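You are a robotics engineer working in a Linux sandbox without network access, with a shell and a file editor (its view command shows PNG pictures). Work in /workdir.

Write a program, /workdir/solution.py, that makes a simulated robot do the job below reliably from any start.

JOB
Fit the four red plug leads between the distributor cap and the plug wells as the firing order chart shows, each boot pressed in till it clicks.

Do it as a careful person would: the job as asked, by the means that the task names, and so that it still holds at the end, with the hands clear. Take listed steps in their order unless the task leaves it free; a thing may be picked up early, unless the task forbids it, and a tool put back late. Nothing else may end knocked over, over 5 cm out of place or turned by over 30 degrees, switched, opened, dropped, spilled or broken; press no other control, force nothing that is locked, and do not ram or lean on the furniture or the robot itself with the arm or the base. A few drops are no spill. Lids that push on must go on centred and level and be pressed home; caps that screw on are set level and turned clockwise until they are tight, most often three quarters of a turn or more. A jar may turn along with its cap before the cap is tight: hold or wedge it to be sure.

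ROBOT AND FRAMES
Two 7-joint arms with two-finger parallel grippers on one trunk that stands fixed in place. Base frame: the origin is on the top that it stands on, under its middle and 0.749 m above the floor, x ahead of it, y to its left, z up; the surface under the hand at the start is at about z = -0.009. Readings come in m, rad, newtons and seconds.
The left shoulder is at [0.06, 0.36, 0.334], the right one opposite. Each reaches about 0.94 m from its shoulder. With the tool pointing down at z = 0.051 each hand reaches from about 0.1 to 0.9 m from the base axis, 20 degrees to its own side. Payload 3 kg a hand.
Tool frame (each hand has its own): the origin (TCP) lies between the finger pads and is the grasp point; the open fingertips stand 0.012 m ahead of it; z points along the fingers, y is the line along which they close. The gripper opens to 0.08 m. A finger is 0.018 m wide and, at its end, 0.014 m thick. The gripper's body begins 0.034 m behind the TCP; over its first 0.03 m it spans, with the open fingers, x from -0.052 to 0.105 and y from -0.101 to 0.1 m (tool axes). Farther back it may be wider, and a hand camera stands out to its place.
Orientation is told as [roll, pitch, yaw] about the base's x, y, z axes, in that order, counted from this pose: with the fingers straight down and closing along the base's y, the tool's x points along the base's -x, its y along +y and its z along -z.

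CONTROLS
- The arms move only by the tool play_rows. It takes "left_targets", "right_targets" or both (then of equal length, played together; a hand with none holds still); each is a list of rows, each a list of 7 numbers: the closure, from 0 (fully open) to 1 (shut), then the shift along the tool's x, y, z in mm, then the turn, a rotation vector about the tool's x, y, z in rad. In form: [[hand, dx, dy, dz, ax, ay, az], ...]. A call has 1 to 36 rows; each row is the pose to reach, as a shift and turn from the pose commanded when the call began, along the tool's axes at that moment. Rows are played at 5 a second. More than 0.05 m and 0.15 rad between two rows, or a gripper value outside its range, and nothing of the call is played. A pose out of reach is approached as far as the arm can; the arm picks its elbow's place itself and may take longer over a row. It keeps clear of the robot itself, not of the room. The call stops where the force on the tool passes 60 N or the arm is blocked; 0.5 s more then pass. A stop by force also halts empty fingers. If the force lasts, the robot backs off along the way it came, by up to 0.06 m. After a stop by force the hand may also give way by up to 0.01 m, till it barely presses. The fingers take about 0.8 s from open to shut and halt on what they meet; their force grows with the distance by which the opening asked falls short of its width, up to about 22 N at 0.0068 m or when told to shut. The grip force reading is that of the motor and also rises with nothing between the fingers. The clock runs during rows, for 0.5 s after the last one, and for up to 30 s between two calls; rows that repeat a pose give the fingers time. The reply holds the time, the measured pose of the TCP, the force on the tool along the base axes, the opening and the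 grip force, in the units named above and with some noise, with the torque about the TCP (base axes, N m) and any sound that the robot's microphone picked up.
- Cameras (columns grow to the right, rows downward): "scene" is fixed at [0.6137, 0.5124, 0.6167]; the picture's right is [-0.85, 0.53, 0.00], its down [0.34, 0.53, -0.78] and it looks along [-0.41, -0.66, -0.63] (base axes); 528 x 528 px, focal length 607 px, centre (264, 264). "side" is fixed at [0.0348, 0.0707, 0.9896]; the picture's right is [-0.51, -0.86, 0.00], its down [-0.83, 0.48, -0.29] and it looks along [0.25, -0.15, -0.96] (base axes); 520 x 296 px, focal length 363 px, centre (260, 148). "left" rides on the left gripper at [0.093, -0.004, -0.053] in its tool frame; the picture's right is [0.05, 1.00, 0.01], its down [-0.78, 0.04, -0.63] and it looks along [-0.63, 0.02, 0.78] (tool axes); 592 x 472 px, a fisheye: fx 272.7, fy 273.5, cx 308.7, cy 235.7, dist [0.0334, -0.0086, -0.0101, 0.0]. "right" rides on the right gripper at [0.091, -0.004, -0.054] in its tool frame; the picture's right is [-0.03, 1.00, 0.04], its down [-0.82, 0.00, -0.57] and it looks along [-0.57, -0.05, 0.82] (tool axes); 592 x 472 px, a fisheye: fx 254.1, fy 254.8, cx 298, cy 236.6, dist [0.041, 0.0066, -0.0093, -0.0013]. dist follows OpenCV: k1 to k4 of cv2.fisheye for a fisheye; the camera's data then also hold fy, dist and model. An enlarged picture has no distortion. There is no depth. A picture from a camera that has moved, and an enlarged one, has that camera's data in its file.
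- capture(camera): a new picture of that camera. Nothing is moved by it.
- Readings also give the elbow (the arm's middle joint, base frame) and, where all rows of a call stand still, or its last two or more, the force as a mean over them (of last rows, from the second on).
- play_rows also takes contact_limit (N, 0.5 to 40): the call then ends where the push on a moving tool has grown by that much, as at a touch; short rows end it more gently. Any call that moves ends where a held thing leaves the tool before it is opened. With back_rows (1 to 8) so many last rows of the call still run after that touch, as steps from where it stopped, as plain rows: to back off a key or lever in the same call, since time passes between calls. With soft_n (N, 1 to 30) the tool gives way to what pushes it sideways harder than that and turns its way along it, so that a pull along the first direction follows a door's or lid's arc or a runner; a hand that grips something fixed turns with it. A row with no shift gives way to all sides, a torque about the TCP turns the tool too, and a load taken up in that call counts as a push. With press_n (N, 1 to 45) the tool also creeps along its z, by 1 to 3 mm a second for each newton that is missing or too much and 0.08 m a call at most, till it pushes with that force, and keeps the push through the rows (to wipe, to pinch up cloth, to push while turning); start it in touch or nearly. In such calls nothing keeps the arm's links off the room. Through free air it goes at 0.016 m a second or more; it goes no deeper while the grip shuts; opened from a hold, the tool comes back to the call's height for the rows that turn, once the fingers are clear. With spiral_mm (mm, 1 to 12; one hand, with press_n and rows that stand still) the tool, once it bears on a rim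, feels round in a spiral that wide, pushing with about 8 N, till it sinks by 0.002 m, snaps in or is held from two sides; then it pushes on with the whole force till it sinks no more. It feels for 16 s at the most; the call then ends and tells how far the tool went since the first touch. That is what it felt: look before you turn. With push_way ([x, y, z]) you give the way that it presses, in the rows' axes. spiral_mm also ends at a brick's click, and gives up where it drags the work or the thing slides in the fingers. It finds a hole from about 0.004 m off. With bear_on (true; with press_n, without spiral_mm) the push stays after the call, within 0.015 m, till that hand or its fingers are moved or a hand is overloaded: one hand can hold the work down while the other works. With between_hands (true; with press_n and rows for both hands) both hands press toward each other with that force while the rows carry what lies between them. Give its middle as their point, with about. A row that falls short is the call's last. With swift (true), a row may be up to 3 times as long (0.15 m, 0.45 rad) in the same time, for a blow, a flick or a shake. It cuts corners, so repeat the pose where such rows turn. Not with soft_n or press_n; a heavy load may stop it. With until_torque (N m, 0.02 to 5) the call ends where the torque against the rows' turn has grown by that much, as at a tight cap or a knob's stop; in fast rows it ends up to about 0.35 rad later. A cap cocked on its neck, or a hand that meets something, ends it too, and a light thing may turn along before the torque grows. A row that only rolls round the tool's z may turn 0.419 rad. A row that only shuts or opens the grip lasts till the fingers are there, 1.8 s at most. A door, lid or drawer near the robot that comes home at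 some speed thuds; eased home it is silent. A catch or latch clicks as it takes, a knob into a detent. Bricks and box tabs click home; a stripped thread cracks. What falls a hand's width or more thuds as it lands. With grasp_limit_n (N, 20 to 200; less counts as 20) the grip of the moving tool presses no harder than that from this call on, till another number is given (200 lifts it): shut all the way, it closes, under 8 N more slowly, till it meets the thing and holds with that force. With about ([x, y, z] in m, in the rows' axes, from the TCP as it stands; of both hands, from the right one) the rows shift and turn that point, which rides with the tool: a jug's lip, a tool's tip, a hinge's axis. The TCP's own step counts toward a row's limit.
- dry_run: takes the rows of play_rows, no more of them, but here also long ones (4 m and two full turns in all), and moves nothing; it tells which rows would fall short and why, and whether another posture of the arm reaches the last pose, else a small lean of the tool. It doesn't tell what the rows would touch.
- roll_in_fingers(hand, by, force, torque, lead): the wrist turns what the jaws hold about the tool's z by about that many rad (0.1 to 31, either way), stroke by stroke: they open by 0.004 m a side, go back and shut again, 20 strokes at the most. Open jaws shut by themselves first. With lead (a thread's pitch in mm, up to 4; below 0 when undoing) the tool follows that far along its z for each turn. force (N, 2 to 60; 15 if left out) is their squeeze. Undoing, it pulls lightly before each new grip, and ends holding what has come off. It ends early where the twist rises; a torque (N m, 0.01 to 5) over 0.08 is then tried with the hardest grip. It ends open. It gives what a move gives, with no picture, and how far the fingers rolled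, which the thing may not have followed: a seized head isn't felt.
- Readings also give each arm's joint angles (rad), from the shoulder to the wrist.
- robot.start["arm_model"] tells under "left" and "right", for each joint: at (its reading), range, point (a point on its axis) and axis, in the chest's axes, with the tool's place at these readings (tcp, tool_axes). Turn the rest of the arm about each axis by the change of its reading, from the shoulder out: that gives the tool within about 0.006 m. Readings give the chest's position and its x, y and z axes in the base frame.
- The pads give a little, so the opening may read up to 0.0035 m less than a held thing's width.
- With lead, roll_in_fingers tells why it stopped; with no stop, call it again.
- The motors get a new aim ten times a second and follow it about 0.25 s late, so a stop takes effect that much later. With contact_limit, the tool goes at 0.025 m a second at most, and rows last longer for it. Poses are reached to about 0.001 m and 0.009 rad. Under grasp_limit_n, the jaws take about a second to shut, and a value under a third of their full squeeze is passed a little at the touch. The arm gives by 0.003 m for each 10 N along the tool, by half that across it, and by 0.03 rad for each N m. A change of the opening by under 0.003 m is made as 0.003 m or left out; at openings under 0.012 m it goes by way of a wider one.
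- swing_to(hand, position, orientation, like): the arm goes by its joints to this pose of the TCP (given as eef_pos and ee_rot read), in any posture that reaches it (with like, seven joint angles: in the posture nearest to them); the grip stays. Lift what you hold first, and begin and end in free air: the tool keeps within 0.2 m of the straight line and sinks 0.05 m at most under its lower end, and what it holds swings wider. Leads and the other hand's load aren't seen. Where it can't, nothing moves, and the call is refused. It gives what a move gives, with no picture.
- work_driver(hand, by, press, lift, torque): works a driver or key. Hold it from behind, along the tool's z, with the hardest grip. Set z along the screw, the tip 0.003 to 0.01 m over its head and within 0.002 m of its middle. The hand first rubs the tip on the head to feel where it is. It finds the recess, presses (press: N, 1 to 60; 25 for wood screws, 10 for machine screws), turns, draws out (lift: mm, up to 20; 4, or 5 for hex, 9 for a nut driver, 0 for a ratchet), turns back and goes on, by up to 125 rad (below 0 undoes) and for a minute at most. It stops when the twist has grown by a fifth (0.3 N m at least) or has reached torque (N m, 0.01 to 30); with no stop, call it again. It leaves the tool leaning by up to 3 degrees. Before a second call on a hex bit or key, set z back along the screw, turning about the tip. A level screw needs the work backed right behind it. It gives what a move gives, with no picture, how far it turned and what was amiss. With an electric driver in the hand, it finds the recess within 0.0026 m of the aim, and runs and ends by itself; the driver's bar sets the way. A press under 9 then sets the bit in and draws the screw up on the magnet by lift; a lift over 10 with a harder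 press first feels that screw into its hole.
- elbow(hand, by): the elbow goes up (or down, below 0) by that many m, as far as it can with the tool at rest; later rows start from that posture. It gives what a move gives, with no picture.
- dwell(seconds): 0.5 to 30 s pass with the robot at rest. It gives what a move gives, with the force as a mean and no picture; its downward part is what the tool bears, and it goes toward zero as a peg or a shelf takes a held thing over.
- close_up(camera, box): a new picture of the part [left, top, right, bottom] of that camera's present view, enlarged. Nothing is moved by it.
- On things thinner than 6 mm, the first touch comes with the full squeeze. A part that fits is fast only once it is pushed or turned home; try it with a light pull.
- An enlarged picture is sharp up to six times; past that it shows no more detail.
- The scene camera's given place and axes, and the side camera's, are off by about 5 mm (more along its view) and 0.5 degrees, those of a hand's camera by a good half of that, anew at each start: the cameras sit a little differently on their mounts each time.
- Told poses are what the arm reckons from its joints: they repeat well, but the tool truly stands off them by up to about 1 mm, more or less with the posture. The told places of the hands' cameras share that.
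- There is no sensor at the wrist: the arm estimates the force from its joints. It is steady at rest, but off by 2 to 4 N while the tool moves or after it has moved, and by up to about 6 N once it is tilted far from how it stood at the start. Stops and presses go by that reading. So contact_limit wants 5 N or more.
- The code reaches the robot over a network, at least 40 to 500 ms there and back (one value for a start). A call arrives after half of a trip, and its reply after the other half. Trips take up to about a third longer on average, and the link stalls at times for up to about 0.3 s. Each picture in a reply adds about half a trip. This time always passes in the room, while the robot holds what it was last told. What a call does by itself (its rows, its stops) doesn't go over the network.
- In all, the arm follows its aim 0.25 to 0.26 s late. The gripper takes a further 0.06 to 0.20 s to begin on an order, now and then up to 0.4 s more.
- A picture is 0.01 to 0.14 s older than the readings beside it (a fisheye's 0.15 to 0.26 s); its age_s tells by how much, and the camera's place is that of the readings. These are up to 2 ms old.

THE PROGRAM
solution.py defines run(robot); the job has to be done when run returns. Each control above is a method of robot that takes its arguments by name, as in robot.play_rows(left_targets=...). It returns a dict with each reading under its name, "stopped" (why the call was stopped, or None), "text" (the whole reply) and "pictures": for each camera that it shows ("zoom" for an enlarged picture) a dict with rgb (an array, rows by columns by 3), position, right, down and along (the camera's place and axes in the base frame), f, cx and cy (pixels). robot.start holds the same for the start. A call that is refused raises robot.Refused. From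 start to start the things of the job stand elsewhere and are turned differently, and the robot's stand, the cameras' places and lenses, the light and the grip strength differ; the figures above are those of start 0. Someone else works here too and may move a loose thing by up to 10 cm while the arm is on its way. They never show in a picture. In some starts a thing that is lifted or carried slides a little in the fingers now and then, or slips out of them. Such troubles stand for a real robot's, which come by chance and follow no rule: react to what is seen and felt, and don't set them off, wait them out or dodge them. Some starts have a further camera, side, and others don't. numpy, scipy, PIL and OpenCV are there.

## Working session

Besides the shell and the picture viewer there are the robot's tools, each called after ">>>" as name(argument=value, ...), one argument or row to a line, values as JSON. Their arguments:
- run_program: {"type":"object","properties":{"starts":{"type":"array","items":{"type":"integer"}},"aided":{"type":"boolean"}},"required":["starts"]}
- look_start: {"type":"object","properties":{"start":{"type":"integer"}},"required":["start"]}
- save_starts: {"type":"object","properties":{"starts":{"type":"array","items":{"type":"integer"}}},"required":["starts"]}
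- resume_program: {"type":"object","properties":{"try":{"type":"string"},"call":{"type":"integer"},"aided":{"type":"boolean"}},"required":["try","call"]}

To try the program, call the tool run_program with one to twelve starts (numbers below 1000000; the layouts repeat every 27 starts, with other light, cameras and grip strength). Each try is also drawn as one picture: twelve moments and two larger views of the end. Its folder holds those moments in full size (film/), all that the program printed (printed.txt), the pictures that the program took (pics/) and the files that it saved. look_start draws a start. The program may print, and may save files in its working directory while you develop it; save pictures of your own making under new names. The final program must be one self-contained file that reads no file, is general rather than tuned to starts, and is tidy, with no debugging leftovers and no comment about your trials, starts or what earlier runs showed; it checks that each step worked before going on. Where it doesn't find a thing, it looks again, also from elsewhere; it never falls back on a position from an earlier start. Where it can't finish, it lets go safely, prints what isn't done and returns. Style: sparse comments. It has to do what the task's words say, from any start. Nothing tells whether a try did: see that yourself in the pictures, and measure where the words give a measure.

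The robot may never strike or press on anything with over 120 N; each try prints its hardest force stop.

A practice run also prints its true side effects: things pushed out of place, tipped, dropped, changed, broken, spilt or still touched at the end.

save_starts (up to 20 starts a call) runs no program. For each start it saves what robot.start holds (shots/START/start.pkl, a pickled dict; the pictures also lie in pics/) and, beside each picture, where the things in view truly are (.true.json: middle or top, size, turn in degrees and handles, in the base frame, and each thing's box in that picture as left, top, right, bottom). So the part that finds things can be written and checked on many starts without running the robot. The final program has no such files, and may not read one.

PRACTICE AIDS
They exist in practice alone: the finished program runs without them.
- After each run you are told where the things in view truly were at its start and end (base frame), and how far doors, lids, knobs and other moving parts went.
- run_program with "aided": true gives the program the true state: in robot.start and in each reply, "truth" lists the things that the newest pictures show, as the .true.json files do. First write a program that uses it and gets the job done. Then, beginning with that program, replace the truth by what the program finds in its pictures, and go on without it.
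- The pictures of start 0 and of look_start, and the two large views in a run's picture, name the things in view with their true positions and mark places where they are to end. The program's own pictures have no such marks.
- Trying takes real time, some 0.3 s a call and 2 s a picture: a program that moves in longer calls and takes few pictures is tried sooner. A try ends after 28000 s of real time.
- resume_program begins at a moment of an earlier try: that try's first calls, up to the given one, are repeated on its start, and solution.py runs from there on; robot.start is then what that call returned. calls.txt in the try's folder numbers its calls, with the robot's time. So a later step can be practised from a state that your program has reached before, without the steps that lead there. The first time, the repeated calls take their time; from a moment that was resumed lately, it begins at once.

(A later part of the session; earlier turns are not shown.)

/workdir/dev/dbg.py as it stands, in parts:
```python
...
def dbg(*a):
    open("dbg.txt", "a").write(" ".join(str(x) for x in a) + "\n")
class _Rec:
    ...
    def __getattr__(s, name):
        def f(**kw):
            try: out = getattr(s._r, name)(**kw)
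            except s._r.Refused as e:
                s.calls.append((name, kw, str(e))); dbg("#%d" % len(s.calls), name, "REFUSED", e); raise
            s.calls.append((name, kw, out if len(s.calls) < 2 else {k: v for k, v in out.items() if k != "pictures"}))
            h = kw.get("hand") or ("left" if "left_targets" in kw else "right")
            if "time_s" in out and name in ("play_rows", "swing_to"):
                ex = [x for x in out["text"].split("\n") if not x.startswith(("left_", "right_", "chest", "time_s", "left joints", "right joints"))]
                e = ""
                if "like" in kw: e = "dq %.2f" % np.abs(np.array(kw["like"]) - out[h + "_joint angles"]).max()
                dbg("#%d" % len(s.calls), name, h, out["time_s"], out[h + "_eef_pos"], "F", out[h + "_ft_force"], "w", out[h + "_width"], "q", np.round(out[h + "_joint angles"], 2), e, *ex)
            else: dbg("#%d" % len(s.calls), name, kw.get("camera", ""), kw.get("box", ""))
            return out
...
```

```bash
cd /workdir; cat > dev/tr.sh <<'E'
#!/bin/sh
# usage: tr.sh run pattern before
grep -v "^ *plan\|^ *place\|^ *shift\|close_up\|capture\|^links" runs/$1/dbg.txt | grep -B$3 "$2" | sed 's/; the commanded.*//; s/stopped in row/STOP/' | cut -c1-${4:-170}
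E
chmod +x dev/tr.sh; grep -h "^WIDTH" runs/021_start44/dbg.txt runs/021_start37/dbg.txt | awk '{printf "%.1f/%.0f ", $2*1000,$3*1000}'; echo; grep -h "60 N\|passed 60\|force limit" runs/021*/dbg.txt | cut -c1-300; dev/tr.sh 021_start53 "^SCAN 10" 32; grep -n "TROUBLE" runs/021_start36/dbg.txt
```

```text
-2.1/17 -1.4/21 0.6/21 -2.1/17 -1.4/21 7.3/17 7.5/17 7.3/17 -0.8/7 -1.9/17 0.6/21 0.6/21 -1.0/7 -1.9/17 11.8/21 11.8/21 -1.2/7 8.0/21 -1.0/21 -2.1/16 -1.2/21 -2.3/16 -1.6/21 -1.9/21 -1.9/21 -2.1/16 -2.3/16 -0.7/21 -1.4/21 13.5/16 13.5/16 -2.3/21 -2.1/16 -2.1/16 -1.2/21 
#62 play_rows left 109.8 [0.3897, 0.4743, 0.0133] F [-0.4, 0.7, 1.7] w 0.03 q [-0.14  0.36 -0.01  2.66 -1.65  0.68 -0.17]  stops so far: 1, the hardest at 60 N stopped in row 7 (left hand): the force on the tool passed its limit at 60 N (the readings are from after the stop); the commanded pose is n
#63 play_rows left 111.4 [0.3898, 0.4744, 0.0133] F [-0.3, 1.1, 1.1] w 0.0152 q [-0.14  0.36 -0.01  2.66 -1.65  0.68 -0.17]  stops so far: 1, the hardest at 60 N
#65 play_rows left 116.1 [0.3896, 0.4747, 0.0725] F [-1.3, -2.2, -0.9] w 0.0152 q [-0.15  0.13 -0.    2.76 -1.48  0.69 -0.38]  stops so far: 1, the hardest at 60 N
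#66 swing_to left 118.0 [0.4021, 0.4403, 0.1169] F [-2.0, 0.8, -0.6] w 0.0152 q [-0.12  0.01  0.06  2.71 -0.8   0.8  -0.87] dq 0.05 stops so far: 1, the hardest at 60 N
#67 swing_to left 119.7 [0.4132, 0.4057, 0.1493] F [0.5, 0.2, -0.2] w 0.0152 q [-0.1  -0.04  0.07  2.62 -0.31  0.93 -1.19] dq 0.06 stops so far: 1, the hardest at 60 N
#68 swing_to left 121.2 [0.4244, 0.3708, 0.1696] F [0.0, 0.5, -1.1] w 0.0152 q [-0.09 -0.07  0.04  2.58  0.08  0.98 -1.44] dq 0.07 stops so far: 1, the hardest at 60 N
#69 swing_to left 122.7 [0.4357, 0.337, 0.1777] F [0.4, 0.6, -1.1] w 0.0152 q [-0.07 -0.11 -0.01  2.62  0.48  0.93 -1.68] dq 0.06 stops so far: 1, the hardest at 60 N
#70 swing_to left 124.3 [0.4464, 0.3023, 0.1745] F [-0.6, 0.1, 0.2] w 0.0152 q [-0.01 -0.13 -0.03  2.71  0.99  0.8  -2.02] dq 0.02 stops so far: 1, the hardest at 60 N
#71 swing_to left 126.3 [0.4571, 0.2685, 0.1586] F [-1.3, 1.9, 1.0] w 0.0152 q [ 0.07 -0.08 -0.01  2.76  1.68  0.72 -2.52] dq 0.01 stops so far: 1, the hardest at 60 N
#72 swing_to right 130.1 [0.3895, 0.0411, 0.2231] F [-0.4, -0.6, 2.0] w 0.0799 q [ 0.79  0.   -0.02  2.5   1.76  0.68 -1.71] dq 0.13 stops so far: 1, the hardest at 60 N
#75 play_rows left 135.8 [0.4669, 0.2525, 0.1162] F [-0.1, 1.3, 1.1] w 0.0152 q [ 0.09  0.09  0.01  2.69  1.84  0.72 -2.69]  stops so far: 1, the hardest at 60 N
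#76 play_rows left 140.7 [0.4659, 0.2515, 0.101] F [-0.1, 0.7, 2.4] w 0.0152 q [ 0.08  0.15  0.    2.68  1.87  0.74 -2.74]  the left tool went since the first touch: [-0.0005, -0.0002, -0.012] heard: snap stops so far: 1, the hardest at 60 N stopped in row 11 (left hand): it sank and bears again, or
#77 swing_to right 142.3 [0.3778, 0.0189, 0.3222] F [-0.6, 0.1, 0.4] w 0.0799 q [ 0.8  -0.28 -0.08  2.59  1.57  0.74 -1.47] dq 0.03 stops so far: 1, the hardest at 60 N
#78 play_rows left 143.7 [0.4659, 0.2515, 0.1009] F [0.3, 0.7, 1.8] w 0.0241 q [ 0.08  0.15  0.    2.68  1.87  0.74 -2.74]  stops so far: 1, the hardest at 60 N
#79 play_rows left 146.2 [0.4539, 0.2773, 0.1214] F [-1.9, 1.1, 1.6] w 0.0241 q [ 0.04  0.05 -0.03  2.74  1.75  0.76 -2.68]  stops so far: 1, the hardest at 60 N
#80 play_rows left 147.8 [0.4539, 0.2773, 0.1213] F [-1.9, 1.1, 1.4] w 0.0599 q [ 0.04  0.05 -0.03  2.74  1.75  0.76 -2.68]  stops so far: 1, the hardest at 60 N
#81 play_rows left 151.3 [0.4505, 0.3192, 0.1644] F [-0.5, 0.1, 0.4] w 0.0599 q [-0.03 -0.11 -0.1   2.78  1.51  0.8  -2.52]  stops so far: 1, the hardest at 60 N
#82 swing_to left 153.8 [0.4716, 0.3756, 0.3194] F [-0.2, -0.6, 1.0] w 0.0599 q [-0.15 -0.42 -0.24  2.72  1.24  1.06 -2.37] dq 0.00 stops so far: 1, the hardest at 60 N
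#83 swing_to right 158.1 [0.2898, 0.0141, 0.3985] F [-0.5, 0.2, 2.1] w 0.0799 q [ 0.62 -0.37  0.31  2.26  0.24  1.28  0.94] dq 0.02 stops so far: 1, the hardest at 60 N
#86 swing_to right 161.0 [0.4335, 0.0197, 0.3694] F [-1.5, 0.3, 1.5] w 0.0799 q [0.5  0.19 0.17 1.72 0.32 1.66 0.74] dq 0.01 stops so far: 1, the hardest at 60 N
#89 swing_to right 164.3 [0.5369, 0.0215, 0.3565] F [-1.5, 1.4, 1.6] w 0.0799 q [0.42 0.74 0.17 0.96 0.38 2.12 0.79] dq 0.02 stops so far: 1, the hardest at 60 N
#92 swing_to left 169.7 [0.2694, 0.3977, 0.3993] F [-0.4, -0.6, -0.3] w 0.0599 q [-0.35 -1.03  0.05  2.68  0.13  1.67 -0.4 ] dq 0.01 stops so far: 1, the hardest at 60 N
#95 swing_to left 172.4 [0.3445, 0.3547, 0.3816] F [-0.2, 1.1, 0.1] w 0.0599 q [-0.14 -0.63  0.12  2.49  0.07  1.63 -0.1 ] dq 0.01 stops so far: 1, the hardest at 60 N
#98 swing_to left 175.7 [0.4807, 0.3632, 0.353] F [-0.2, 0.9, -0.7] w 0.0599 q [-0.15  0.1   0.13  1.87  0.02  1.93 -0.04] dq 0.08 stops so far: 1, the hardest at 60 N
#101 swing_to left 193.6 [0.3296, 0.5802, 0.4399] F [0.0, -0.4, 0.1] w 0.0599 q [-0.37 -0.7  -0.24  2.42 -0.16  1.41 -0.53] dq 0.02 stops so far: 1, the hardest at 60 N
#102 play_rows right 195.2 [0.537, 0.0215, 0.3564] F [-1.7, 1.5, 1.7] w 0.047 q [0.42 0.74 0.17 0.96 0.38 2.12 0.79]  stops so far: 1, the hardest at 60 N
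#103 swing_to right 197.6 [0.4432, 0.0085, 0.2692] F [-1.8, -1.8, 0.9] w 0.047 q [ 0.21  0.78  0.69  1.31 -0.06  2.1   1.1 ] dq 0.01 stops so far: 1, the hardest at 60 N
#104 swing_to right 198.7 [0.4223, 0.0063, 0.2622] F [0.2, 0.7, 0.7] w 0.047 q [ 0.18  0.77  0.77  1.4  -0.14  2.09  1.15] dq 0.01 stops so far: 1, the hardest at 60 N
#105 swing_to right 199.9 [0.4016, 0.0035, 0.2571] F [0.0, -0.3, 1.2] w 0.047 q [ 0.13  0.78  0.89  1.47 -0.25  2.09  1.23] dq 0.01 stops so far: 1, the hardest at 60 N
#106 swing_to right 202.1 [0.3061, 0.0072, 0.3075] F [0.4, -1.8, 0.2] w 0.047 q [-0.2   0.77  1.66  2.03 -0.9   2.    1.68] dq 0.07 stops so far: 1, the hardest at 60 N
#107 swing_to right 203.8 [0.3667, 0.0351, 0.1353] F [0.8, -2.4, 1.9] w 0.047 q [-0.2   0.98  1.38  2.16 -1.29  1.53  1.63] dq 0.07 stops so far: 1, the hardest at 60 N
#108 swing_to right 205.0 [0.3664, 0.0372, 0.1087] F [0.4, -1.5, 2.4] w 0.047 q [-0.21  1.01  1.33  2.18 -1.35  1.45  1.63] dq 0.08 stops so far: 1, the hardest at 60 N
#109 swing_to right 206.1 [0.3646, 0.0393, 0.0886] F [0.5, -1.3, 2.4] w 0.047 q [-0.2   1.03  1.29  2.2  -1.4   1.39  1.62] dq 0.08 stops so far: 1, the hardest at 60 N
#111 play_rows right 208.4 [0.3652, 0.0265, 0.0514] F [2.4, -1.1, 2.1] w 0.047 q [-0.2   1.07  1.22  2.21 -1.48  1.35  1.65]  stops so far: 1, the hardest at 60 N
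#112 play_rows right 210.7 [0.3685, 0.0198, 0.0321] F [1.6, -1.5, 2.8] w 0.047 q [-0.2   1.1   1.18  2.22 -1.52  1.32  1.65]  stops so far: 1, the hardest at 60 N
#113 play_rows right 212.2 [0.3717, 0.0225, 0.0361] F [5.6, 2.4, 9.6] w 0.0263 q [-0.2   1.09  1.19  2.21 -1.52  1.33  1.64]  stops so far: 1, the hardest at 60 N
#115 play_rows right 217.1 [0.3616, 0.0366, 0.085] F [1.1, -2.0, -0.3] w 0.0218 q [-0.22  1.04  1.29  2.21 -1.41  1.38  1.63]  stops so far: 1, the hardest at 60 N
#116 swing_to right 218.4 [0.3712, 0.0316, 0.1297] F [0.4, -1.3, -1.4] w 0.0218 q [-0.36  1.17  1.48  2.29 -1.57  1.54  1.66] dq 0.04 stops so far: 1, the hardest at 60 N
#117 swing_to right 219.5 [0.3782, 0.0238, 0.1594] F [-0.4, -2.1, -0.5] w 0.0218 q [-0.45  1.1   1.55  2.38 -1.64  1.48  1.7 ] dq 0.07 stops so far: 1, the hardest at 60 N
#118 swing_to right 220.7 [0.3845, 0.0158, 0.1771] F [-0.5, -2.0, 0.1] w 0.0218 q [-0.53  1.16  1.61  2.46 -1.78  1.52  1.74] dq 0.06 stops so far: 1, the hardest at 60 N
#119 swing_to right 222.0 [0.3911, 0.0086, 0.1841] F [-0.1, -1.6, -0.2] w 0.0218 q [-0.6   1.24  1.63  2.54 -1.94  1.56  1.77] dq 0.06 stops so far: 1, the hardest at 60 N
#120 swing_to right 223.3 [0.398, 0.001, 0.1803] F [-0.1, 0.0, 1.0] w 0.0218 q [-0.66  1.31  1.6   2.62 -2.15  1.57  1.8 ] dq 0.06 stops so far: 1, the hardest at 60 N
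#121 swing_to right 224.6 [0.4052, -0.0067, 0.1651] F [0.7, -0.5, 1.5] w 0.0218 q [-0.71  1.37  1.51  2.68 -2.38  1.57  1.84] dq 0.05 stops so far: 1, the hardest at 60 N
#122 swing_to left 227.9 [0.4642, 0.3287, 0.2533] F [0.9, 1.0, 1.0] w 0.0599 q [ 0.03 -0.2  -0.18  2.54  0.65  1.1  -0.66] dq 0.03 stops so far: 1, the hardest at 60 N
#123 swing_to left 228.9 [0.4642, 0.3203, 0.2462] F [0.6, 2.1, 2.1] w 0.0599 q [ 0.04 -0.18 -0.18  2.54  0.68  1.1  -0.67] dq 0.04 stops so far: 1, the hardest at 60 N
#126 play_rows right 233.7 [0.4248, -0.0023, 0.1676] F [0.8, -1.8, 1.7] w 0.0218 q [-0.69  1.35  1.46  2.66 -2.53  1.58  1.98]  stops so far: 1, the hardest at 60 N
#129 play_rows right 238.9 [0.4257, -0.0024, 0.1306] F [0.2, -2.6, 1.6] w 0.0218 q [-0.65  1.36  1.36  2.64 -2.61  1.56  2.02]  stops so far: 1, the hardest at 60 N
#130 play_rows right 246.3 [0.4254, -0.0025, 0.0936] F [1.8, -1.1, 4.2] w 0.0215 q [-0.6   1.35  1.26  2.6  -2.69  1.55  2.07]  the right tool went since the first touch: [-0.0004, 0.0, -0.0129] heard: snap stops so far: 1, the hardest at 60 N stopped in row 11 (right hand): it sank and bears again,
#131 swing_to left 247.6 [0.4712, 0.309, 0.2676] F [-0.6, 0.2, -0.1] w 0.0599 q [ 0.05 -0.18 -0.18  2.48  0.68  1.18 -0.61] dq 0.02 stops so far: 1, the hardest at 60 N
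#132 swing_to left 249.0 [0.4839, 0.2628, 0.3532] F [-0.3, 1.8, -0.9] w 0.0599 q [-0.   -0.16 -0.08  2.27  0.73  1.5  -0.39] dq 0.03 stops so far: 1, the hardest at 60 N
#133 play_rows right 250.4 [0.4254, -0.0026, 0.0935] F [1.1, -1.1, 3.1] w 0.0303 q [-0.6   1.35  1.26  2.6  -2.69  1.55  2.07]  stops so far: 1, the hardest at 60 N
#134 play_rows right 252.9 [0.3943, -0.0092, 0.1087] F [2.0, -1.2, 0.2] w 0.0303 q [-0.62  1.37  1.3   2.7  -2.66  1.63  2.07]  stops so far: 1, the hardest at 60 N
#135 play_rows right 254.5 [0.3943, -0.0091, 0.1087] F [2.0, -1.3, 0.2] w 0.0603 q [-0.62  1.37  1.3   2.7  -2.66  1.63  2.07]  stops so far: 1, the hardest at 60 N
#136 play_rows right 258.0 [0.3649, -0.0142, 0.1611] F [1.8, -1.2, 0.1] w 0.0603 q [-0.67  1.38  1.46  2.8  -2.54  1.73  2.04]  stops so far: 1, the hardest at 60 N
#137 swing_to right 259.6 [0.353, -0.0077, 0.1796] F [2.1, -2.4, 0.9] w 0.0603 q [-0.62  1.36  1.55  2.79 -2.41  1.79  2.04] dq 0.04 stops so far: 1, the hardest at 60 N
#138 swing_to right 260.8 [0.3354, -0.0032, 0.203] F [2.5, -1.4, 1.8] w 0.0603 q [-0.56  1.38  1.65  2.79 -2.28  1.88  2.02] dq 0.05 stops so far: 1, the hardest at 60 N
#139 swing_to right 262.6 [0.3424, -0.0066, 0.3789] F [0.2, -0.9, 0.4] w 0.0603 q [-0.69  1.45  2.14  2.72 -1.95  1.8   1.8 ] dq 0.15 stops so far: 1, the hardest at 60 N
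#140 swing_to left 266.2 [0.2378, 0.3558, 0.4163] F [0.4, 0.6, 1.5] w 0.0599 q [-0.1  -1.24  0.05  2.73  0.07  1.72 -0.09] dq 0.01 stops so far: 1, the hardest at 60 N
#143 swing_to left 269.8 [0.3743, 0.3575, 0.3764] F [0.1, -0.5, 1.6] w 0.0599 q [-0.05 -0.46  0.04  2.37  0.04  1.67 -0.06] dq 0.00 stops so far: 1, the hardest at 60 N
#146 swing_to left 272.7 [0.4833, 0.3687, 0.3681] F [-0.3, 0.6, -0.2] w 0.0599 q [-0.06  0.1   0.02  1.84  0.03  1.96 -0.07] dq 0.02 stops so far: 1, the hardest at 60 N
#149 swing_to right 276.4 [0.2444, -0.1116, 0.129] F [-0.1, -1.5, 0.1] w 0.0603 q [-0.08  0.48  1.24  2.5  -0.8   1.52  1.3 ] dq 0.05 stops so far: 1, the hardest at 60 N
#150 swing_to right 278.8 [0.2957, 0.0097, 0.397] F [-0.7, -0.2, 1.3] w 0.0603 q [ 0.48 -0.39  0.41  2.27  0.3   1.29  0.87] dq 0.01 stops so far: 1, the hardest at 60 N
#153 swing_to right 281.7 [0.4316, 0.0096, 0.3637] F [-0.7, -0.6, 1.5] w 0.0603 q [0.37 0.15 0.29 1.78 0.32 1.61 0.72] dq 0.06 stops so far: 1, the hardest at 60 N
#156 swing_to right 285.6 [0.5625, 0.0069, 0.3654] F [-1.8, -0.1, 1.1] w 0.0603 q [0.36 0.91 0.24 0.67 0.39 2.27 0.85] dq 0.04 stops so far: 1, the hardest at 60 N
#159 swing_to right 304.9 [0.5798, -0.3365, 0.4654] F [-0.3, -0.2, 1.2] w 0.0603 q [-0.03  0.11  0.02  1.54  0.13  1.83  0.15] dq 0.01 stops so far: 1, the hardest at 60 N
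#160 swing_to right 307.3 [0.3302, -0.58, 0.4398] F [0.2, -0.7, 0.8] w 0.0603 q [-0.44 -0.69 -0.18  2.42 -0.12  1.4  -0.56] dq 0.01 stops so far: 1, the hardest at 60 N
#161 play_rows left 308.9 [0.4831, 0.3688, 0.3681] F [0.1, 0.5, -0.7] w 0.03 q [-0.06  0.1   0.02  1.84  0.03  1.96 -0.06]  stops so far: 1, the hardest at 60 N
#162 swing_to left 312.9 [0.6141, 0.2965, 0.4532] F [-1.3, -0.3, -1.3] w 0.03 q [ 0.35 -0.29 -0.34  2.29  1.14  0.73 -1.83] dq 0.03 stops so far: 1, the hardest at 60 N
#163 swing_to left 316.1 [0.3861, 0.4227, 0.2538] F [1.7, 0.8, 0.9] w 0.03 q [ 0.85 -0.72 -0.78  2.76  2.17 -0.54 -3.53] dq 0.06 stops so far: 1, the hardest at 60 N
#164 swing_to left 318.8 [0.2758, 0.4236, 0.0722] F [-0.2, 0.9, -0.5] w 0.03 q [ 1.    0.34 -0.48  2.91  2.03 -0.26 -3.14] dq 0.10 stops so far: 1, the hardest at 60 N
#166 play_rows left 321.4 [0.2758, 0.4234, 0.033] F [-2.6, 0.9, 2.0] w 0.03 q [ 1.23  0.61 -0.61  2.86  2.11 -0.03 -3.08]  stops so far: 1, the hardest at 60 N
#167 play_rows left 323.7 [0.2759, 0.4237, 0.0129] F [-1.6, 0.1, 2.2] w 0.03 q [ 1.28  0.73 -0.61  2.83  2.13  0.06 -3.03]  stops so far: 1, the hardest at 60 N stopped in row 7 (left hand): the force on the tool changed by as much as was asked; the commanded pose now lies on the row's line, as far 
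#168 play_rows left 325.1 [0.276, 0.4238, 0.0129] F [-1.7, 0.6, 1.8] w 0.0152 q [ 1.28  0.73 -0.61  2.83  2.13  0.06 -3.03]  stops so far: 1, the hardest at 60 N
#170 play_rows left 329.7 [0.2756, 0.4237, 0.0718] F [-0.3, 0.1, 0.0] w 0.0152 q [ 0.91  0.33 -0.39  2.92  2.   -0.29 -3.1 ]  stops so far: 1, the hardest at 60 N
#171 swing_to left 331.4 [0.3053, 0.4039, 0.1173] F [-0.6, -0.9, -1.6] w 0.0152 q [ 0.58  0.02 -0.36  2.8   2.46 -0.34 -3.61] dq 0.06 stops so far: 1, the hardest at 60 N
#173 swing_to left 333.3 [0.3309, 0.4004, 0.1512] F [0.4, 2.7, 0.8] w 0.0152 q [ 0.94 -0.19 -0.73  2.82  2.31 -0.41 -3.5 ] dq 0.02 stops so far: 1, the hardest at 60 N
#174 swing_to left 334.9 [0.3347, 0.3847, 0.1495] F [1.3, 0.6, 0.7] w 0.0152 q [ 1.31 -0.44 -1.13  2.83  2.13 -0.5  -3.37] dq 0.06 stops so far: 1, the hardest at 60 N
#175 swing_to left 336.8 [0.3691, 0.3455, 0.145] F [0.2, 2.4, -0.6] w 0.0152 q [ 1.33 -0.62 -1.13  2.97  1.58 -0.39 -2.65] dq 0.03 stops so far: 1, the hardest at 60 N
#176 swing_to left 338.9 [0.4031, 0.3456, 0.1873] F [0.6, 2.2, -1.4] w 0.0152 q [ 0.67 -0.48 -0.57  2.98  1.61  0.07 -2.49] dq 0.05 stops so far: 1, the hardest at 60 N
#177 swing_to left 340.6 [0.4227, 0.3248, 0.1744] F [-2.3, 2.1, 0.7] w 0.0152 q [ 0.49 -0.32 -0.49  2.91  2.14  0.41 -2.85] dq 0.01 stops so far: 1, the hardest at 60 N
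#178 swing_to left 342.2 [0.452, 0.3042, 0.1589] F [-3.0, 1.3, 0.6] w 0.0152 q [ 0.39 -0.13 -0.42  2.9   2.4   0.8  -2.92] dq 0.02 stops so far: 1, the hardest at 60 N
#179 swing_to right 345.2 [0.5186, -0.2273, 0.3952] F [0.6, -0.3, 1.4] w 0.0603 q [ 0.2  -0.35 -0.1   2.37  0.7   1.04 -1.3 ] dq 0.01 stops so far: 1, the hardest at 60 N
#180 swing_to right 347.4 [0.406, 0.1023, 0.2976] F [-0.5, 0.4, 0.8] w 0.0603 q [ 0.76 -0.    0.06  2.33  1.51  0.67 -2.03] dq 0.11 stops so far: 1, the hardest at 60 N
#183 play_rows left 353.0 [0.468, 0.2949, 0.1158] F [0.1, 0.1, 2.0] w 0.0152 q [ 0.4   0.11 -0.4   2.84  2.49  1.   -2.96]  stops so far: 1, the hardest at 60 N
#184 play_rows left 357.0 [0.4674, 0.2943, 0.1006] F [-0.7, 0.3, 2.3] w 0.0152 q [ 0.39  0.18 -0.4   2.83  2.5   1.07 -2.97]  the left tool went since the first touch: [-0.0003, -0.0001, -0.0114] heard: snap stops so far: 1, the hardest at 60 N stopped in row 11 (left hand): it sank and bears again,
< truncated lines 87-549 >
...0.0507, 0.2106] F [1.0, -4.9, 1.7] w 0.0601 q [ 1.48 -0.14 -0.23  2.76 -2.28  0.8  -3.27] dq 0.08 stops so far: 1, the hardest at 60 N
#517 swing_to right 1003.7 [0.2545, 0.0492, 0.235] F [-2.0, -3.9, 1.0] w 0.0601 q [ 1.46 -0.23 -0.23  2.76 -2.16  0.68 -3.38] dq 0.07 stops so far: 1, the hardest at 60 N
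#518 swing_to right 1004.9 [0.2495, 0.049, 0.2588] F [0.6, -4.3, 0.2] w 0.0601 q [ 1.43 -0.32 -0.24  2.75 -2.08  0.58 -3.47] dq 0.07 stops so far: 1, the hardest at 60 N
#519 swing_to right 1006.1 [0.2427, 0.0504, 0.2912] F [-0.1, -4.0, -0.6] w 0.0601 q [ 1.4  -0.41 -0.25  2.75 -1.98  0.48 -3.57] dq 0.06 stops so far: 1, the hardest at 60 N
#520 swing_to right 1007.9 [0.2526, 0.0634, 0.4209] F [2.8, -3.6, 0.1] w 0.0601 q [ 1.33 -0.6  -0.2   2.67 -1.5   0.4  -3.6 ] dq 0.04 stops so far: 1, the hardest at 60 N
#521 swing_to right 1014.7 [0.2905, -0.1011, 0.4075] F [1.3, -0.9, 0.6] w 0.0601 q [ 0.56 -0.67  0.19  2.48  0.22  1.36  0.6 ] dq 0.03 stops so far: 1, the hardest at 60 N
#524 swing_to right 1017.9 [0.4372, -0.1104, 0.3733] F [0.3, -0.4, -0.6] w 0.0601 q [ 0.39 -0.05  0.06  1.99  0.29  1.64  0.36] dq 0.01 stops so far: 1, the hardest at 60 N
#527 swing_to right 1021.3 [0.5422, -0.1077, 0.3662] F [1.3, 2.4, -0.9] w 0.0601 q [0.32 0.46 0.03 1.36 0.33 2.04 0.36] dq 0.04 stops so far: 1, the hardest at 60 N
#530 swing_to left 1024.5 [0.2574, 0.2247, 0.4187] F [1.1, 0.0, 1.3] w 0.0598 q [ 0.33 -1.13  0.18  2.7   0.16  1.5   0.35] dq 0.01 stops so far: 1, the hardest at 60 N
#533 swing_to left 1027.7 [0.3733, 0.23, 0.3935] F [-0.5, -0.7, 0.5] w 0.0598 q [ 0.25 -0.54  0.05  2.4   0.15  1.52  0.22] dq 0.01 stops so far: 1, the hardest at 60 N
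#536 swing_to left 1030.9 [0.4987, 0.2214, 0.3765] F [-1.3, 1.1, 1.8] w 0.0598 q [0.22 0.09 0.01 1.81 0.15 1.84 0.18] dq 0.04 stops so far: 1, the hardest at 60 N
#539 swing_to left 1043.0 [0.3308, 0.5799, 0.4404] F [-1.1, -0.1, 2.7] w 0.0598 q [-0.35 -0.7  -0.25  2.41 -0.16  1.41 -0.52] dq 0.00 stops so far: 1, the hardest at 60 N
#540 play_rows right 1044.6 [0.542, -0.1079, 0.3663] F [0.9, 2.9, -1.0] w 0.0401 q [0.32 0.46 0.03 1.36 0.33 2.04 0.36]  stops so far: 1, the hardest at 60 N
#541 swing_to right 1047.4 [0.3676, -0.0506, 0.296] F [3.0, 2.7, -0.2] w 0.0401 q [-0.11  0.56  0.83  1.76  0.2   2.03  0.18] dq 0.02 stops so far: 1, the hardest at 60 N
#542 swing_to right 1048.9 [0.3373, -0.0484, 0.3008] F [1.1, 2.8, 1.0] w 0.0401 q [-0.18  0.56  0.96  1.83  0.18  2.02  0.14] dq 0.03 stops so far: 1, the hardest at 60 N
#543 swing_to right 1050.6 [0.2591, -0.0537, 0.3261] F [1.9, 3.1, 0.3] w 0.0401 q [-0.38  0.6   1.32  2.    0.12  2.02  0.07] dq 0.03 stops so far: 1, the hardest at 60 N
#544 swing_to right 1052.0 [0.2925, -0.1012, 0.299] F [1.4, 2.1, 0.1] w 0.0401 q [-0.63  0.73  1.45  2.09 -0.04  1.94 -0.07] dq 0.03 stops so far: 1, the hardest at 60 N
#545 swing_to right 1053.2 [0.3029, -0.1184, 0.2921] F [0.6, 2.5, 0.0] w 0.0401 q [-0.73  0.83  1.52  2.13 -0.12  1.92 -0.07] dq 0.02 stops so far: 1, the hardest at 60 N
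#546 swing_to right 1055.9 [0.3922, -0.2932, 0.296] F [0.9, 1.5, -0.1] w 0.0401 q [-1.64  1.3   1.96  2.49 -0.7   1.63 -0.59] dq 0.00 stops so far: 1, the hardest at 60 N
#547 swing_to right 1057.7 [0.3574, -0.2178, 0.1031] F [0.8, -2.0, 1.4] w 0.0401 q [-1.29  1.07  1.45  2.63 -1.02  1.2  -0.37] dq 0.04 stops so far: 1, the hardest at 60 N
#548 swing_to right 1058.8 [0.352, -0.2163, 0.093] F [1.2, -2.2, 0.3] w 0.0401 q [-1.26  1.06  1.42  2.64 -1.05  1.18 -0.34] dq 0.04 stops so far: 1, the hardest at 60 N
#550 play_rows right 1061.3 [0.3385, -0.2122, 0.0588] F [-0.1, 0.4, 1.3] w 0.0401 q [-1.2   1.06  1.3   2.66 -1.14  1.1  -0.31]  stops so far: 1, the hardest at 60 N
#551 play_rows right 1063.5 [0.331, -0.2114, 0.0394] F [0.9, -1.3, 0.4] w 0.0401 q [-1.16  1.07  1.23  2.66 -1.19  1.07 -0.29]  stops so far: 1, the hardest at 60 N
#552 play_rows right 1065.2 [0.331, -0.2114, 0.0393] F [0.9, -1.4, 0.4] w 0.0207 q [-1.16  1.07  1.23  2.66 -1.19  1.07 -0.29]  stops so far: 1, the hardest at 60 N
#554 play_rows right 1069.9 [0.3522, -0.2161, 0.0931] F [1.1, 1.8, -1.6] w 0.0205 q [-1.26  1.05  1.42  2.64 -1.03  1.18 -0.36]  stops so far: 1, the hardest at 60 N
#555 swing_to right 1071.1 [0.3532, -0.2055, 0.1055] F [0.0, -0.8, 0.3] w 0.0205 q [-1.23  1.03  1.48  2.65 -1.05  1.19 -0.24] dq 0.04 stops so far: 1, the hardest at 60 N
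#556 swing_to right 1072.4 [0.3557, -0.1927, 0.1238] F [0.4, -1.4, -1.9] w 0.0205 q [-1.22  1.07  1.56  2.66 -1.11  1.26 -0.06] dq 0.04 stops so far: 1, the hardest at 60 N
#557 swing_to right 1073.6 [0.3578, -0.1879, 0.1323] F [3.2, -1.6, -2.0] w 0.0205 q [-1.22  1.08  1.59  2.66 -1.14  1.28  0.  ] dq 0.05 stops so far: 1, the hardest at 60 N
#558 swing_to right 1074.9 [0.3601, -0.1731, 0.146] F [2.6, -3.5, -2.4] w 0.0205 q [-1.18  1.1   1.65  2.66 -1.21  1.33  0.2 ] dq 0.05 stops so far: 1, the hardest at 60 N
#559 swing_to right 1076.2 [0.3634, -0.1601, 0.1595] F [1.8, -1.7, 0.1] w 0.0205 q [-1.15  1.11  1.7   2.67 -1.27  1.36  0.36] dq 0.05 stops so far: 1, the hardest at 60 N
#560 swing_to right 1077.6 [0.3671, -0.1416, 0.1705] F [0.9, -2.1, -1.8] w 0.0205 q [-1.1   1.15  1.74  2.69 -1.39  1.4   0.6 ] dq 0.04 stops so far: 1, the hardest at 60 N
#561 swing_to right 1078.8 [0.3692, -0.1321, 0.1766] F [1.2, -2.7, 0.1] w 0.0205 q [-1.08  1.15  1.75  2.7  -1.45  1.41  0.71] dq 0.05 stops so far: 1, the hardest at 60 N
#562 swing_to right 1080.2 [0.3725, -0.1144, 0.1797] F [0.6, -3.6, -1.6] w 0.0205 q [-1.04  1.18  1.75  2.73 -1.62  1.43  0.96] dq 0.05 stops so far: 1, the hardest at 60 N
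#563 swing_to right 1081.4 [0.3741, -0.1046, 0.1834] F [1.9, -3.6, 0.6] w 0.0205 q [-1.    1.29  1.74  2.75 -1.73  1.53  1.07] dq 0.04 stops so far: 1, the hardest at 60 N
#564 swing_to right 1082.8 [0.3795, -0.0863, 0.1786] F [0.9, -3.9, 0.0] w 0.0205 q [-0.96  1.24  1.7   2.77 -1.91  1.46  1.33] dq 0.05 stops so far: 1, the hardest at 60 N
#565 swing_to right 1084.0 [0.3794, -0.0767, 0.1791] F [2.0, -5.1, -0.5] w 0.0205 q [-0.94  1.26  1.68  2.79 -2.01  1.47  1.45] dq 0.05 stops so far: 1, the hardest at 60 N
#566 swing_to right 1085.4 [0.3854, -0.0605, 0.1685] F [1.5, -3.6, 0.9] w 0.0205 q [-0.9   1.27  1.59  2.8  -2.24  1.47  1.69] dq 0.05 stops so far: 1, the hardest at 60 N
#567 swing_to right 1086.7 [0.3845, -0.0484, 0.164] F [1.2, -3.4, 0.4] w 0.0205 q [-0.88  1.28  1.53  2.82 -2.39  1.46  1.86] dq 0.05 stops so far: 1, the hardest at 60 N
#568 swing_to left 1090.6 [0.4738, 0.1076, 0.3406] F [1.1, -0.8, 1.8] w 0.0598 q [ 0.74 -0.12 -0.45  2.26  0.79  1.26 -1.83] dq 0.01 stops so far: 1, the hardest at 60 N
#571 play_rows right 1096.4 [0.4049, -0.0434, 0.1238] F [0.4, -2.3, 0.3] w 0.0205 q [-0.82  1.29  1.39  2.74 -2.5   1.41  1.88]  stops so far: 1, the hardest at 60 N
#572 play_rows right 1102.6 [0.4044, -0.0435, 0.087] F [0.4, -3.1, 0.8] w 0.0205 q [-0.76  1.28  1.28  2.7  -2.58  1.4   1.94]  the right tool went since the first touch: [0.0001, -0.0002, -0.0316] heard: snap stops so far: 1, the hardest at 60 N stopped in row 11 (right hand): it sank and bears aga
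#573 play_rows right 1104.1 [0.4044, -0.0435, 0.0869] F [0.3, -2.9, 0.3] w 0.0295 q [-0.76  1.28  1.28  2.7  -2.58  1.4   1.94]  stops so far: 1, the hardest at 60 N
#574 play_rows right 1106.6 [0.3716, -0.0477, 0.0984] F [2.9, -1.9, -1.0] w 0.0295 q [-0.76  1.27  1.32  2.79 -2.55  1.47  1.97]  stops so far: 1, the hardest at 60 N
#575 play_rows right 1108.2 [0.3715, -0.0482, 0.0984] F [3.2, -2.7, -0.8] w 0.0596 q [-0.76  1.27  1.32  2.79 -2.55  1.47  1.97]  stops so far: 1, the hardest at 60 N
#576 play_rows right 1111.8 [0.3345, -0.0555, 0.1454] F [0.0, -2.6, -1.5] w 0.0596 q [-0.83  1.29  1.5   2.91 -2.4   1.56  1.95]  stops so far: 1, the hardest at 60 N
#577 swing_to right 1115.3 [0.3234, -0.0356, 0.1564] F [-0.1, -3.2, 0.2] w 0.0596 q [-0.77  1.26  1.54  2.89 -2.37  1.55  1.92] dq 0.03 stops so far: 1, the hardest at 60 N
#578 swing_to right 1116.5 [0.3075, -0.012, 0.1698] F [-0.8, -3.2, 1.1] w 0.0596 q [-0.7   1.26  1.57  2.88 -2.36  1.56  1.87] dq 0.04 stops so far: 1, the hardest at 60 N
#579 swing_to right 1117.7 [0.2925, 0.0069, 0.1815] F [-0.9, -3.7, 0.7] w 0.0596 q [-0.64  1.26  1.6   2.87 -2.34  1.56  1.84] dq 0.05 stops so far: 1, the hardest at 60 N
#580 swing_to right 1118.8 [0.2725, 0.0281, 0.1962] F [0.0, -2.9, 2.3] w 0.0596 q [-0.58  1.27  1.64  2.85 -2.32  1.56  1.76] dq 0.04 stops so far: 1, the hardest at 60 N
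#581 swing_to right 1121.5 [0.2743, 0.0172, 0.1726] F [0.3, -3.4, 0.4] w 0.0596 q [-0.55  1.23  1.62  2.82 -2.19  1.57  1.73] dq 0.01 stops so far: 1, the hardest at 60 N
#582 swing_to right 1122.8 [0.2754, 0.0029, 0.1512] F [-0.1, -3.6, 0.9] w 0.0596 q [-0.51  1.18  1.6   2.77 -2.04  1.57  1.7 ] dq 0.02 stops so far: 1, the hardest at 60 N
#583 swing_to right 1126.6 [0.1168, 0.0117, 0.2387] F [1.9, 2.1, 1.2] w 0.0596 q [0.02 0.34 1.3  2.22 0.06 1.57 1.27] dq 0.04 stops so far: 1, the hardest at 60 N
#584 swing_to right 1128.2 [0.1842, -0.0229, 0.2264] F [2.0, -1.0, 0.1] w 0.0596 q [0.15 0.06 1.01 2.31 0.08 1.51 1.11] dq 0.02 stops so far: 1, the hardest at 60 N
#585 swing_to right 1129.5 [0.2132, -0.0364, 0.2427] F [2.5, -0.4, 0.9] w 0.0596 q [ 0.25 -0.08  0.84  2.35  0.11  1.48  1.02] dq 0.01 stops so far: 1, the hardest at 60 N
#586 swing_to right 1130.7 [0.2284, -0.044, 0.2584] F [2.3, 0.7, -0.8] w 0.0596 q [ 0.31 -0.16  0.73  2.37  0.12  1.46  0.97] dq 0.02 stops so far: 1, the hardest at 60 N
#587 swing_to right 1131.9 [0.2425, -0.0516, 0.2773] F [2.2, 1.4, 1.3] w 0.0596 q [ 0.35 -0.25  0.66  2.39  0.13  1.45  0.92] dq 0.01 stops so far: 1, the hardest at 60 N
#588 swing_to right 1133.7 [0.2798, -0.1047, 0.4094] F [0.8, 0.5, -1.5] w 0.0596 q [ 0.6  -0.72  0.17  2.52  0.21  1.35  0.62] dq 0.01 stops so far: 1, the hardest at 60 N
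#591 swing_to right 1137.1 [0.4223, -0.1104, 0.3748] F [0.0, 0.1, 1.7] w 0.0596 q [ 0.4  -0.12  0.07  2.06  0.28  1.6   0.37] dq 0.01 stops so far: 1, the hardest at 60 N
#594 swing_to right 1140.5 [0.5539, -0.121, 0.3622] F [0.8, 0.6, 1.5] w 0.0596 q [0.24 0.5  0.1  1.32 0.33 2.07 0.36] dq 0.01 stops so far: 1, the hardest at 60 N
#597 swing_to left 1145.7 [0.2628, 0.2193, 0.4218] F [1.0, -0.1, 1.0] w 0.0598 q [ 0.24 -1.1   0.24  2.67  0.21  1.52  0.3 ] dq 0.01 stops so far: 1, the hardest at 60 N
#600 swing_to left 1148.8 [0.3763, 0.22, 0.397] F [1.0, -0.3, 0.3] w 0.0598 q [ 0.15 -0.51  0.17  2.37  0.17  1.54  0.21] dq 0.02 stops so far: 1, the hardest at 60 N
#603 swing_to left 1152.0 [0.4977, 0.201, 0.3672] F [0.5, 0.2, 1.9] w 0.0598 q [0.13 0.12 0.16 1.79 0.12 1.83 0.24] dq 0.05 stops so far: 1, the hardest at 60 N
#606 swing_to left 1162.7 [0.3305, 0.5794, 0.4397] F [0.9, -1.0, 1.2] w 0.0598 q [-0.35 -0.7  -0.25  2.41 -0.17  1.41 -0.52] dq 0.01 stops so far: 1, the hardest at 60 N
#607 swing_to right 1165.7 [0.3298, -0.5801, 0.4395] F [0.6, -1.2, 0.7] w 0.0596 q [-0.37 -0.7  -0.24  2.42 -0.15  1.41 -0.53] dq 0.01 stops so far: 1, the hardest at 60 N
#499 play_rows left 900.5 [0.3835, -0.0897, 0.0767] F [2.2, -0.3, 39.6] w 0.0198 q [ 0.53  0.95  0.74  1.59 -0.94  1.72 -3.32] 
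PRESS 50  [1.5 0.8 3.9] [-1.1  4.2] [ 0. -1. 34.]
#500 play_rows left 902.9 [0.3836, -0.0896, 0.0749] F [3.7, -5.0, 37.3] w 0.0201 q [ 0.51  0.96  0.77  1.6  -0.95  1.7  -3.31]  heard: snap
PRESS 50 heard: snap [1.7 0.7 2.1] [-1.3  5.2] [-4. -3. 31.]
#501 play_rows left 905.2 [0.3841, -0.0906, 0.075] F [4.6, -3.4, 3.2] w 0.0198 q [ 0.54  0.98  0.74  1.55 -0.94  1.76 -3.32] 
PRESS 4 heard: snap [ 0.8 -0.   2.2] [-0.6  2.7] [-2. -4. -3.]
#502 play_rows left 906.4 [0.3866, -0.0889, 0.0789] F [7.1, 3.8, 16.3] w 0.0288 q [ 0.56  0.98  0.74  1.54 -0.95  1.78 -3.34] 
#503 play_rows left 908.6 [0.3735, -0.1111, 0.0927] F [5.5, 10.5, 4.2] w 0.0288 q [ 0.63  1.01  0.73  1.42 -0.92  1.87 -3.37] 
#504 play_rows left 911.9 [0.3656, -0.1696, 0.1175] F [0.8, -0.7, 0.6] w 0.0288 q [ 0.81  1.12  0.7   1.1  -0.94  2.01 -3.48] 
#505 swing_to left 914.8 [0.3721, -0.1847, 0.138] F [-0.2, -1.1, -1.2] w 0.0288 q [ 0.83  1.13  0.7   1.01 -0.93  2.03 -3.5 ] dq 0.01
#506 swing_to left 915.7 [0.3795, -0.1973, 0.1604] F [0.7, -0.6, 0.2] w 0.0288 q [ 0.84  1.13  0.71  0.92 -0.91  2.04 -3.5 ] dq 0.01
#507 swing_to left 916.6 [0.3855, -0.2084, 0.1815] F [-0.6, -0.1, 0.3] w 0.0288 q [ 0.87  1.13  0.71  0.83 -0.9   2.06 -3.52] dq 0.02
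#508 swing_to left 917.8 [0.3636, -0.2173, 0.1914] F [4.5, 0.6, 0.4] w 0.0288 q [ 0.97  1.23  0.7   0.57 -0.84  2.19 -3.54] dq 0.08
#509 swing_to left 918.9 [0.3438, -0.2231, 0.2006] F [2.8, -1.3, 0.7] w 0.0288 q [ 1.02  1.27  0.69  0.45 -0.8   2.24 -3.54] dq 0.14
#510 swing_to right 953.2 [0.4163, -0.1947, 0.3872] F [-1.1, 1.6, 1.6] w 0.06 q [ 0.26 -0.2   0.07  2.11  0.18  1.71  0.06] dq 0.00
#513 swing_to right 955.0 [0.5243, -0.213, 0.3632] F [-3.2, 1.0, -0.6] w 0.06 q [0.19 0.29 0.   1.61 0.26 2.   0.31] dq 0.01
TROUBLE the cameras could not be brought over the bench
#516 swing_to right 986.7 [0.454, -0.2351, 0.3909] F [-1.3, 1.1, 1.0] w 0.06 q [ 0.17 -0.07  0.03  1.97  0.2   1.82 -0.19] dq 0.00
#519 swing_to right 988.4 [0.5364, -0.2531, 0.3559] F [-3.7, 1.9, 0.9] w 0.06 q [ 0.12  0.34 -0.04  1.58  0.3   2.04  0.22] dq 0.04
TROUBLE the cameras could not be brought over the bench
#522 swing_to left 1019.5 [0.3607, -0.2323, 0.2071] F [0.0, -0.7, 1.4] w 0.0288 q [ 0.99  1.19  0.65  0.58 -0.8   2.14 -3.51] dq 0.00
#523 swing_to left 1020.6 [0.3799, -0.242, 0.2176] F [0.7, -2.4, 0.2] w 0.0288 q [ 0.94  1.1   0.64  0.74 -0.85  2.01 -3.46] dq 0.01
#524 swing_to left 1022.4 [0.4123, -0.2422, 0.2494] F [0.7, -2.1, 1.2] w 0.0288 q [ 0.74  0.72  0.66  1.42 -1.07  1.49 -3.26] dq 0.03
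#525 swing_to left 1025.5 [0.4475, -0.2739, 0.2566] F [0.2, -1.3, 0.4] w 0.0288 q [ 0.98  0.55  0.21  1.65 -1.3   0.9  -1.56] dq 0.02
#526 swing_to left 1028.4 [0.3446, 0.3861, 0.5387] F [4.3, -2.0, 0.5] w 0.0288 q [ 0.68 -0.8   0.08  2.7  -1.37  2.03 -0.24] dq 0.01
#527 swing_to left 1031.2 [0.2909, 0.1534, 0.3921] F [0.6, 1.4, -0.6] w 0.0288 q [ 1.41 -1.   -0.63  2.61 -0.28  1.38  1.24] dq 0.08
#530 swing_to left 1033.2 [0.3252, 0.147, 0.3828] F [1.4, 0.1, 1.6] w 0.0288 q [ 0.84 -0.6  -0.25  2.49  0.12  1.39  0.55] dq 0.04
#533 swing_to left 1035.2 [0.4249, 0.1459, 0.3605] F [0.2, 0.4, -0.8] w 0.0288 q [ 0.5  -0.1  -0.12  2.09  0.31  1.65  0.29] dq 0.01
#536 swing_to right 1038.5 [0.2733, -0.2188, 0.4104] F [-0.2, 1.2, 1.7] w 0.06 q [ 0.26 -0.99  0.14  2.65  0.26  1.54  0.39] dq 0.01
#539 swing_to right 1040.6 [0.3878, -0.2088, 0.3628] F [-1.1, 1.1, 0.5] w 0.06 q [ 0.21 -0.36  0.09  2.33  0.24  1.56  0.33] dq 0.00
#542 swing_to right 1042.9 [0.5377, -0.271, 0.3625] F [-3.4, 1.5, 0.8] w 0.06 q [ 0.08  0.32 -0.04  1.58  0.31  2.05  0.19] dq 0.02
CHECK [0.68, 0.69, 0.71, 0.66, 0.75, 0.66]
SCAN 10 6 s0.63 l0.61 [(5, 2, 0.38, 0), (6, 3, 0.391, 0), (4, 0, 0.393, 0), (None, None, 0.391, 0)]
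360:TROUBLE the cameras could not be brought over the bench
```

```bash
cd /workdir; sed -i 's/"chest", "time_s",/"chest", "time_s", "stops so far",/' dev/dbg.py; sed -i 's/stops so far: [0-9]*, the hardest at [0-9]* N//' runs/02*/dbg.txt; sed -i 's/| cut -c1-\${4:-170}/| cut -c1-${4:-170} | head -60/' dev/tr.sh; dev/tr.sh 021_start57 "passed its limit" 2; dev/tr.sh 021_start48 "passed its limit" 1;  dev/tr.sh 021_start36 "^TROUBLE" 7 120; dev/tr.sh 021_start37 "lost while" 11 130 | head -6;  dev/tr.sh 021_start53 "lost while" 11 130 | head -7
```

```text
PRE 0.74 [-0.6 -0.9 -0.6] [-0.0102 -0.0009 -0.024 ]
#267 play_rows right 549.1 [0.1383, 0.1133, 0.0299] F [-0.5, -2.2, -1.9] w 0.0304 q [ 0.21  0.93  1.05  2.33 -1.37  0.77  0.59] 
#268 play_rows right 551.4 [0.1383, 0.1136, 0.0101] F [1.5, -2.7, -0.4] w 0.0304 q [ 0.25  0.96  1.    2.3  -1.4   0.76  0.61]   STOP 7 (right hand): the force on the too
#61 play_rows left 107.6 [0.3906, 0.4753, 0.0331] F [-1.0, 0.2, 0.5] w 0.03 q [-0.15  0.29 -0.01  2.7  -1.59  0.68 -0.24] 
#62 play_rows left 109.8 [0.3897, 0.4743, 0.0133] F [-0.4, 0.7, 1.7] w 0.03 q [-0.14  0.36 -0.01  2.66 -1.65  0.68 -0.17]   STOP 7 (left hand): the force on the tool pass
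#258 swing_to left 452.8 [0.4494, -0.168, 0.2626] F [-0.2, -4.3, 3.5] w 0.0596 q [ 0.94  1.22  0.76  0.65 -1.49  2.38 -3
#259 swing_to left 453.7 [0.4528, -0.163, 0.3033] F [0.6, -3.5, 2.3] w 0.0596 q [ 0.98  1.19  0.7   0.6  -1.52  2.42 -3.
#260 swing_to left 455.3 [0.5048, -0.1251, 0.3604] F [-1.6, -4.0, 2.2] w 0.0596 q [ 0.83  0.93  0.6   1.08 -1.64  2.34 -
#261 swing_to left 465.6 [0.4917, 0.0693, 0.4448] F [2.0, -5.8, 2.8] w 0.0596 q [ 0.87  0.39  0.16  1.8  -1.4   2.31 -2.
#262 swing_to left 470.8 [0.2921, 0.2489, 0.4132] F [3.2, 0.3, -2.1] w 0.0596 q [ 0.77 -1.07 -0.29  2.68 -0.12  1.46  0.
#265 swing_to left 472.9 [0.3774, 0.2545, 0.3843] F [-0.4, -1.7, 0.2] w 0.0596 q [ 0.46 -0.57 -0.22  2.45  0.11  1.47  0
#268 swing_to left 475.3 [0.506, 0.2517, 0.3722] F [4.0, 0.6, 1.4] w 0.0596 q [ 0.27  0.09 -0.15  1.83  0.23  1.83  0.22
TROUBLE the cameras could not be brought over the bench
#403 play_rows right 776.4 [0.2497, 0.0954, 0.067] F [2.0, -2.5, 1.0] w 0.0331 q [-0.14  1.2   1.32  2.41 -1.91  1.32  1.78] 
#404 play_rows right 778.5 [0.2515, 0.0926, 0.0459] F [1.5, -2.6, 0.7] w 0.0331 q [-0.12  1.22  1.27  2.4  -1.94  1.3   1.79] 
#405 play_rows right 779.9 [0.2515, 0.0927, 0.0461] F [1.3, -2.1, 1.3] w 0.0198 q [-0.13  1.23  1.28  2.4  -1.95  1.31  1.78] 
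WIDTH -0.0007329770265106436 0.020532977026510645
HELD 1 0.57 tip [1.1 1.  0.8] tilt [1.  1.6]
#407 play_rows right 784.0 [0.2478, 0.0997, 0.1039] F [1.5, -2.3, -1.9] w 0.0 q [-0.17  1.18  1.42  2.42 -1.83  1.36  1.75]  STOP 
#974 play_rows right 1818.7 [0.3129, -0.3607, 0.0407] F [0.0, 0.6, 0.2] w 0.0336 q [ 1.46  0.55 -1.13  2.8   0.72  0.77 -2.  ] 
#975 play_rows right 1820.6 [0.3047, -0.3606, 0.0222] F [0.1, 1.5, -0.5] w 0.0336 q [ 1.38  0.58 -1.02  2.8   0.8   0.72 -2.06] 
#976 play_rows right 1821.8 [0.3047, -0.3606, 0.0222] F [0.4, 1.6, -0.2] w 0.0198 q [ 1.38  0.58 -1.01  2.8   0.81  0.72 -2.06] 
WIDTH -0.0006651815570553055 0.020465181557055307
HELD 1 0.61 tip [-0.4  1.3 -0.3] tilt [0.2 0.2]
#978 play_rows right 1824.5 [0.3176, -0.3611, 0.052] F [1.3, 1.5, 0.4] w 0.0 q [ 1.52  0.52 -1.21  2.8   0.67  0.79 -1.99]  STOP 7
#979 play_rows right 1825.8 [0.3175, -0.3611, 0.0518] F [1.1, 1.6, 0.3] w 0.0369 q [ 1.51  0.52 -1.21  2.8   0.67  0.79 -1.99] 
```

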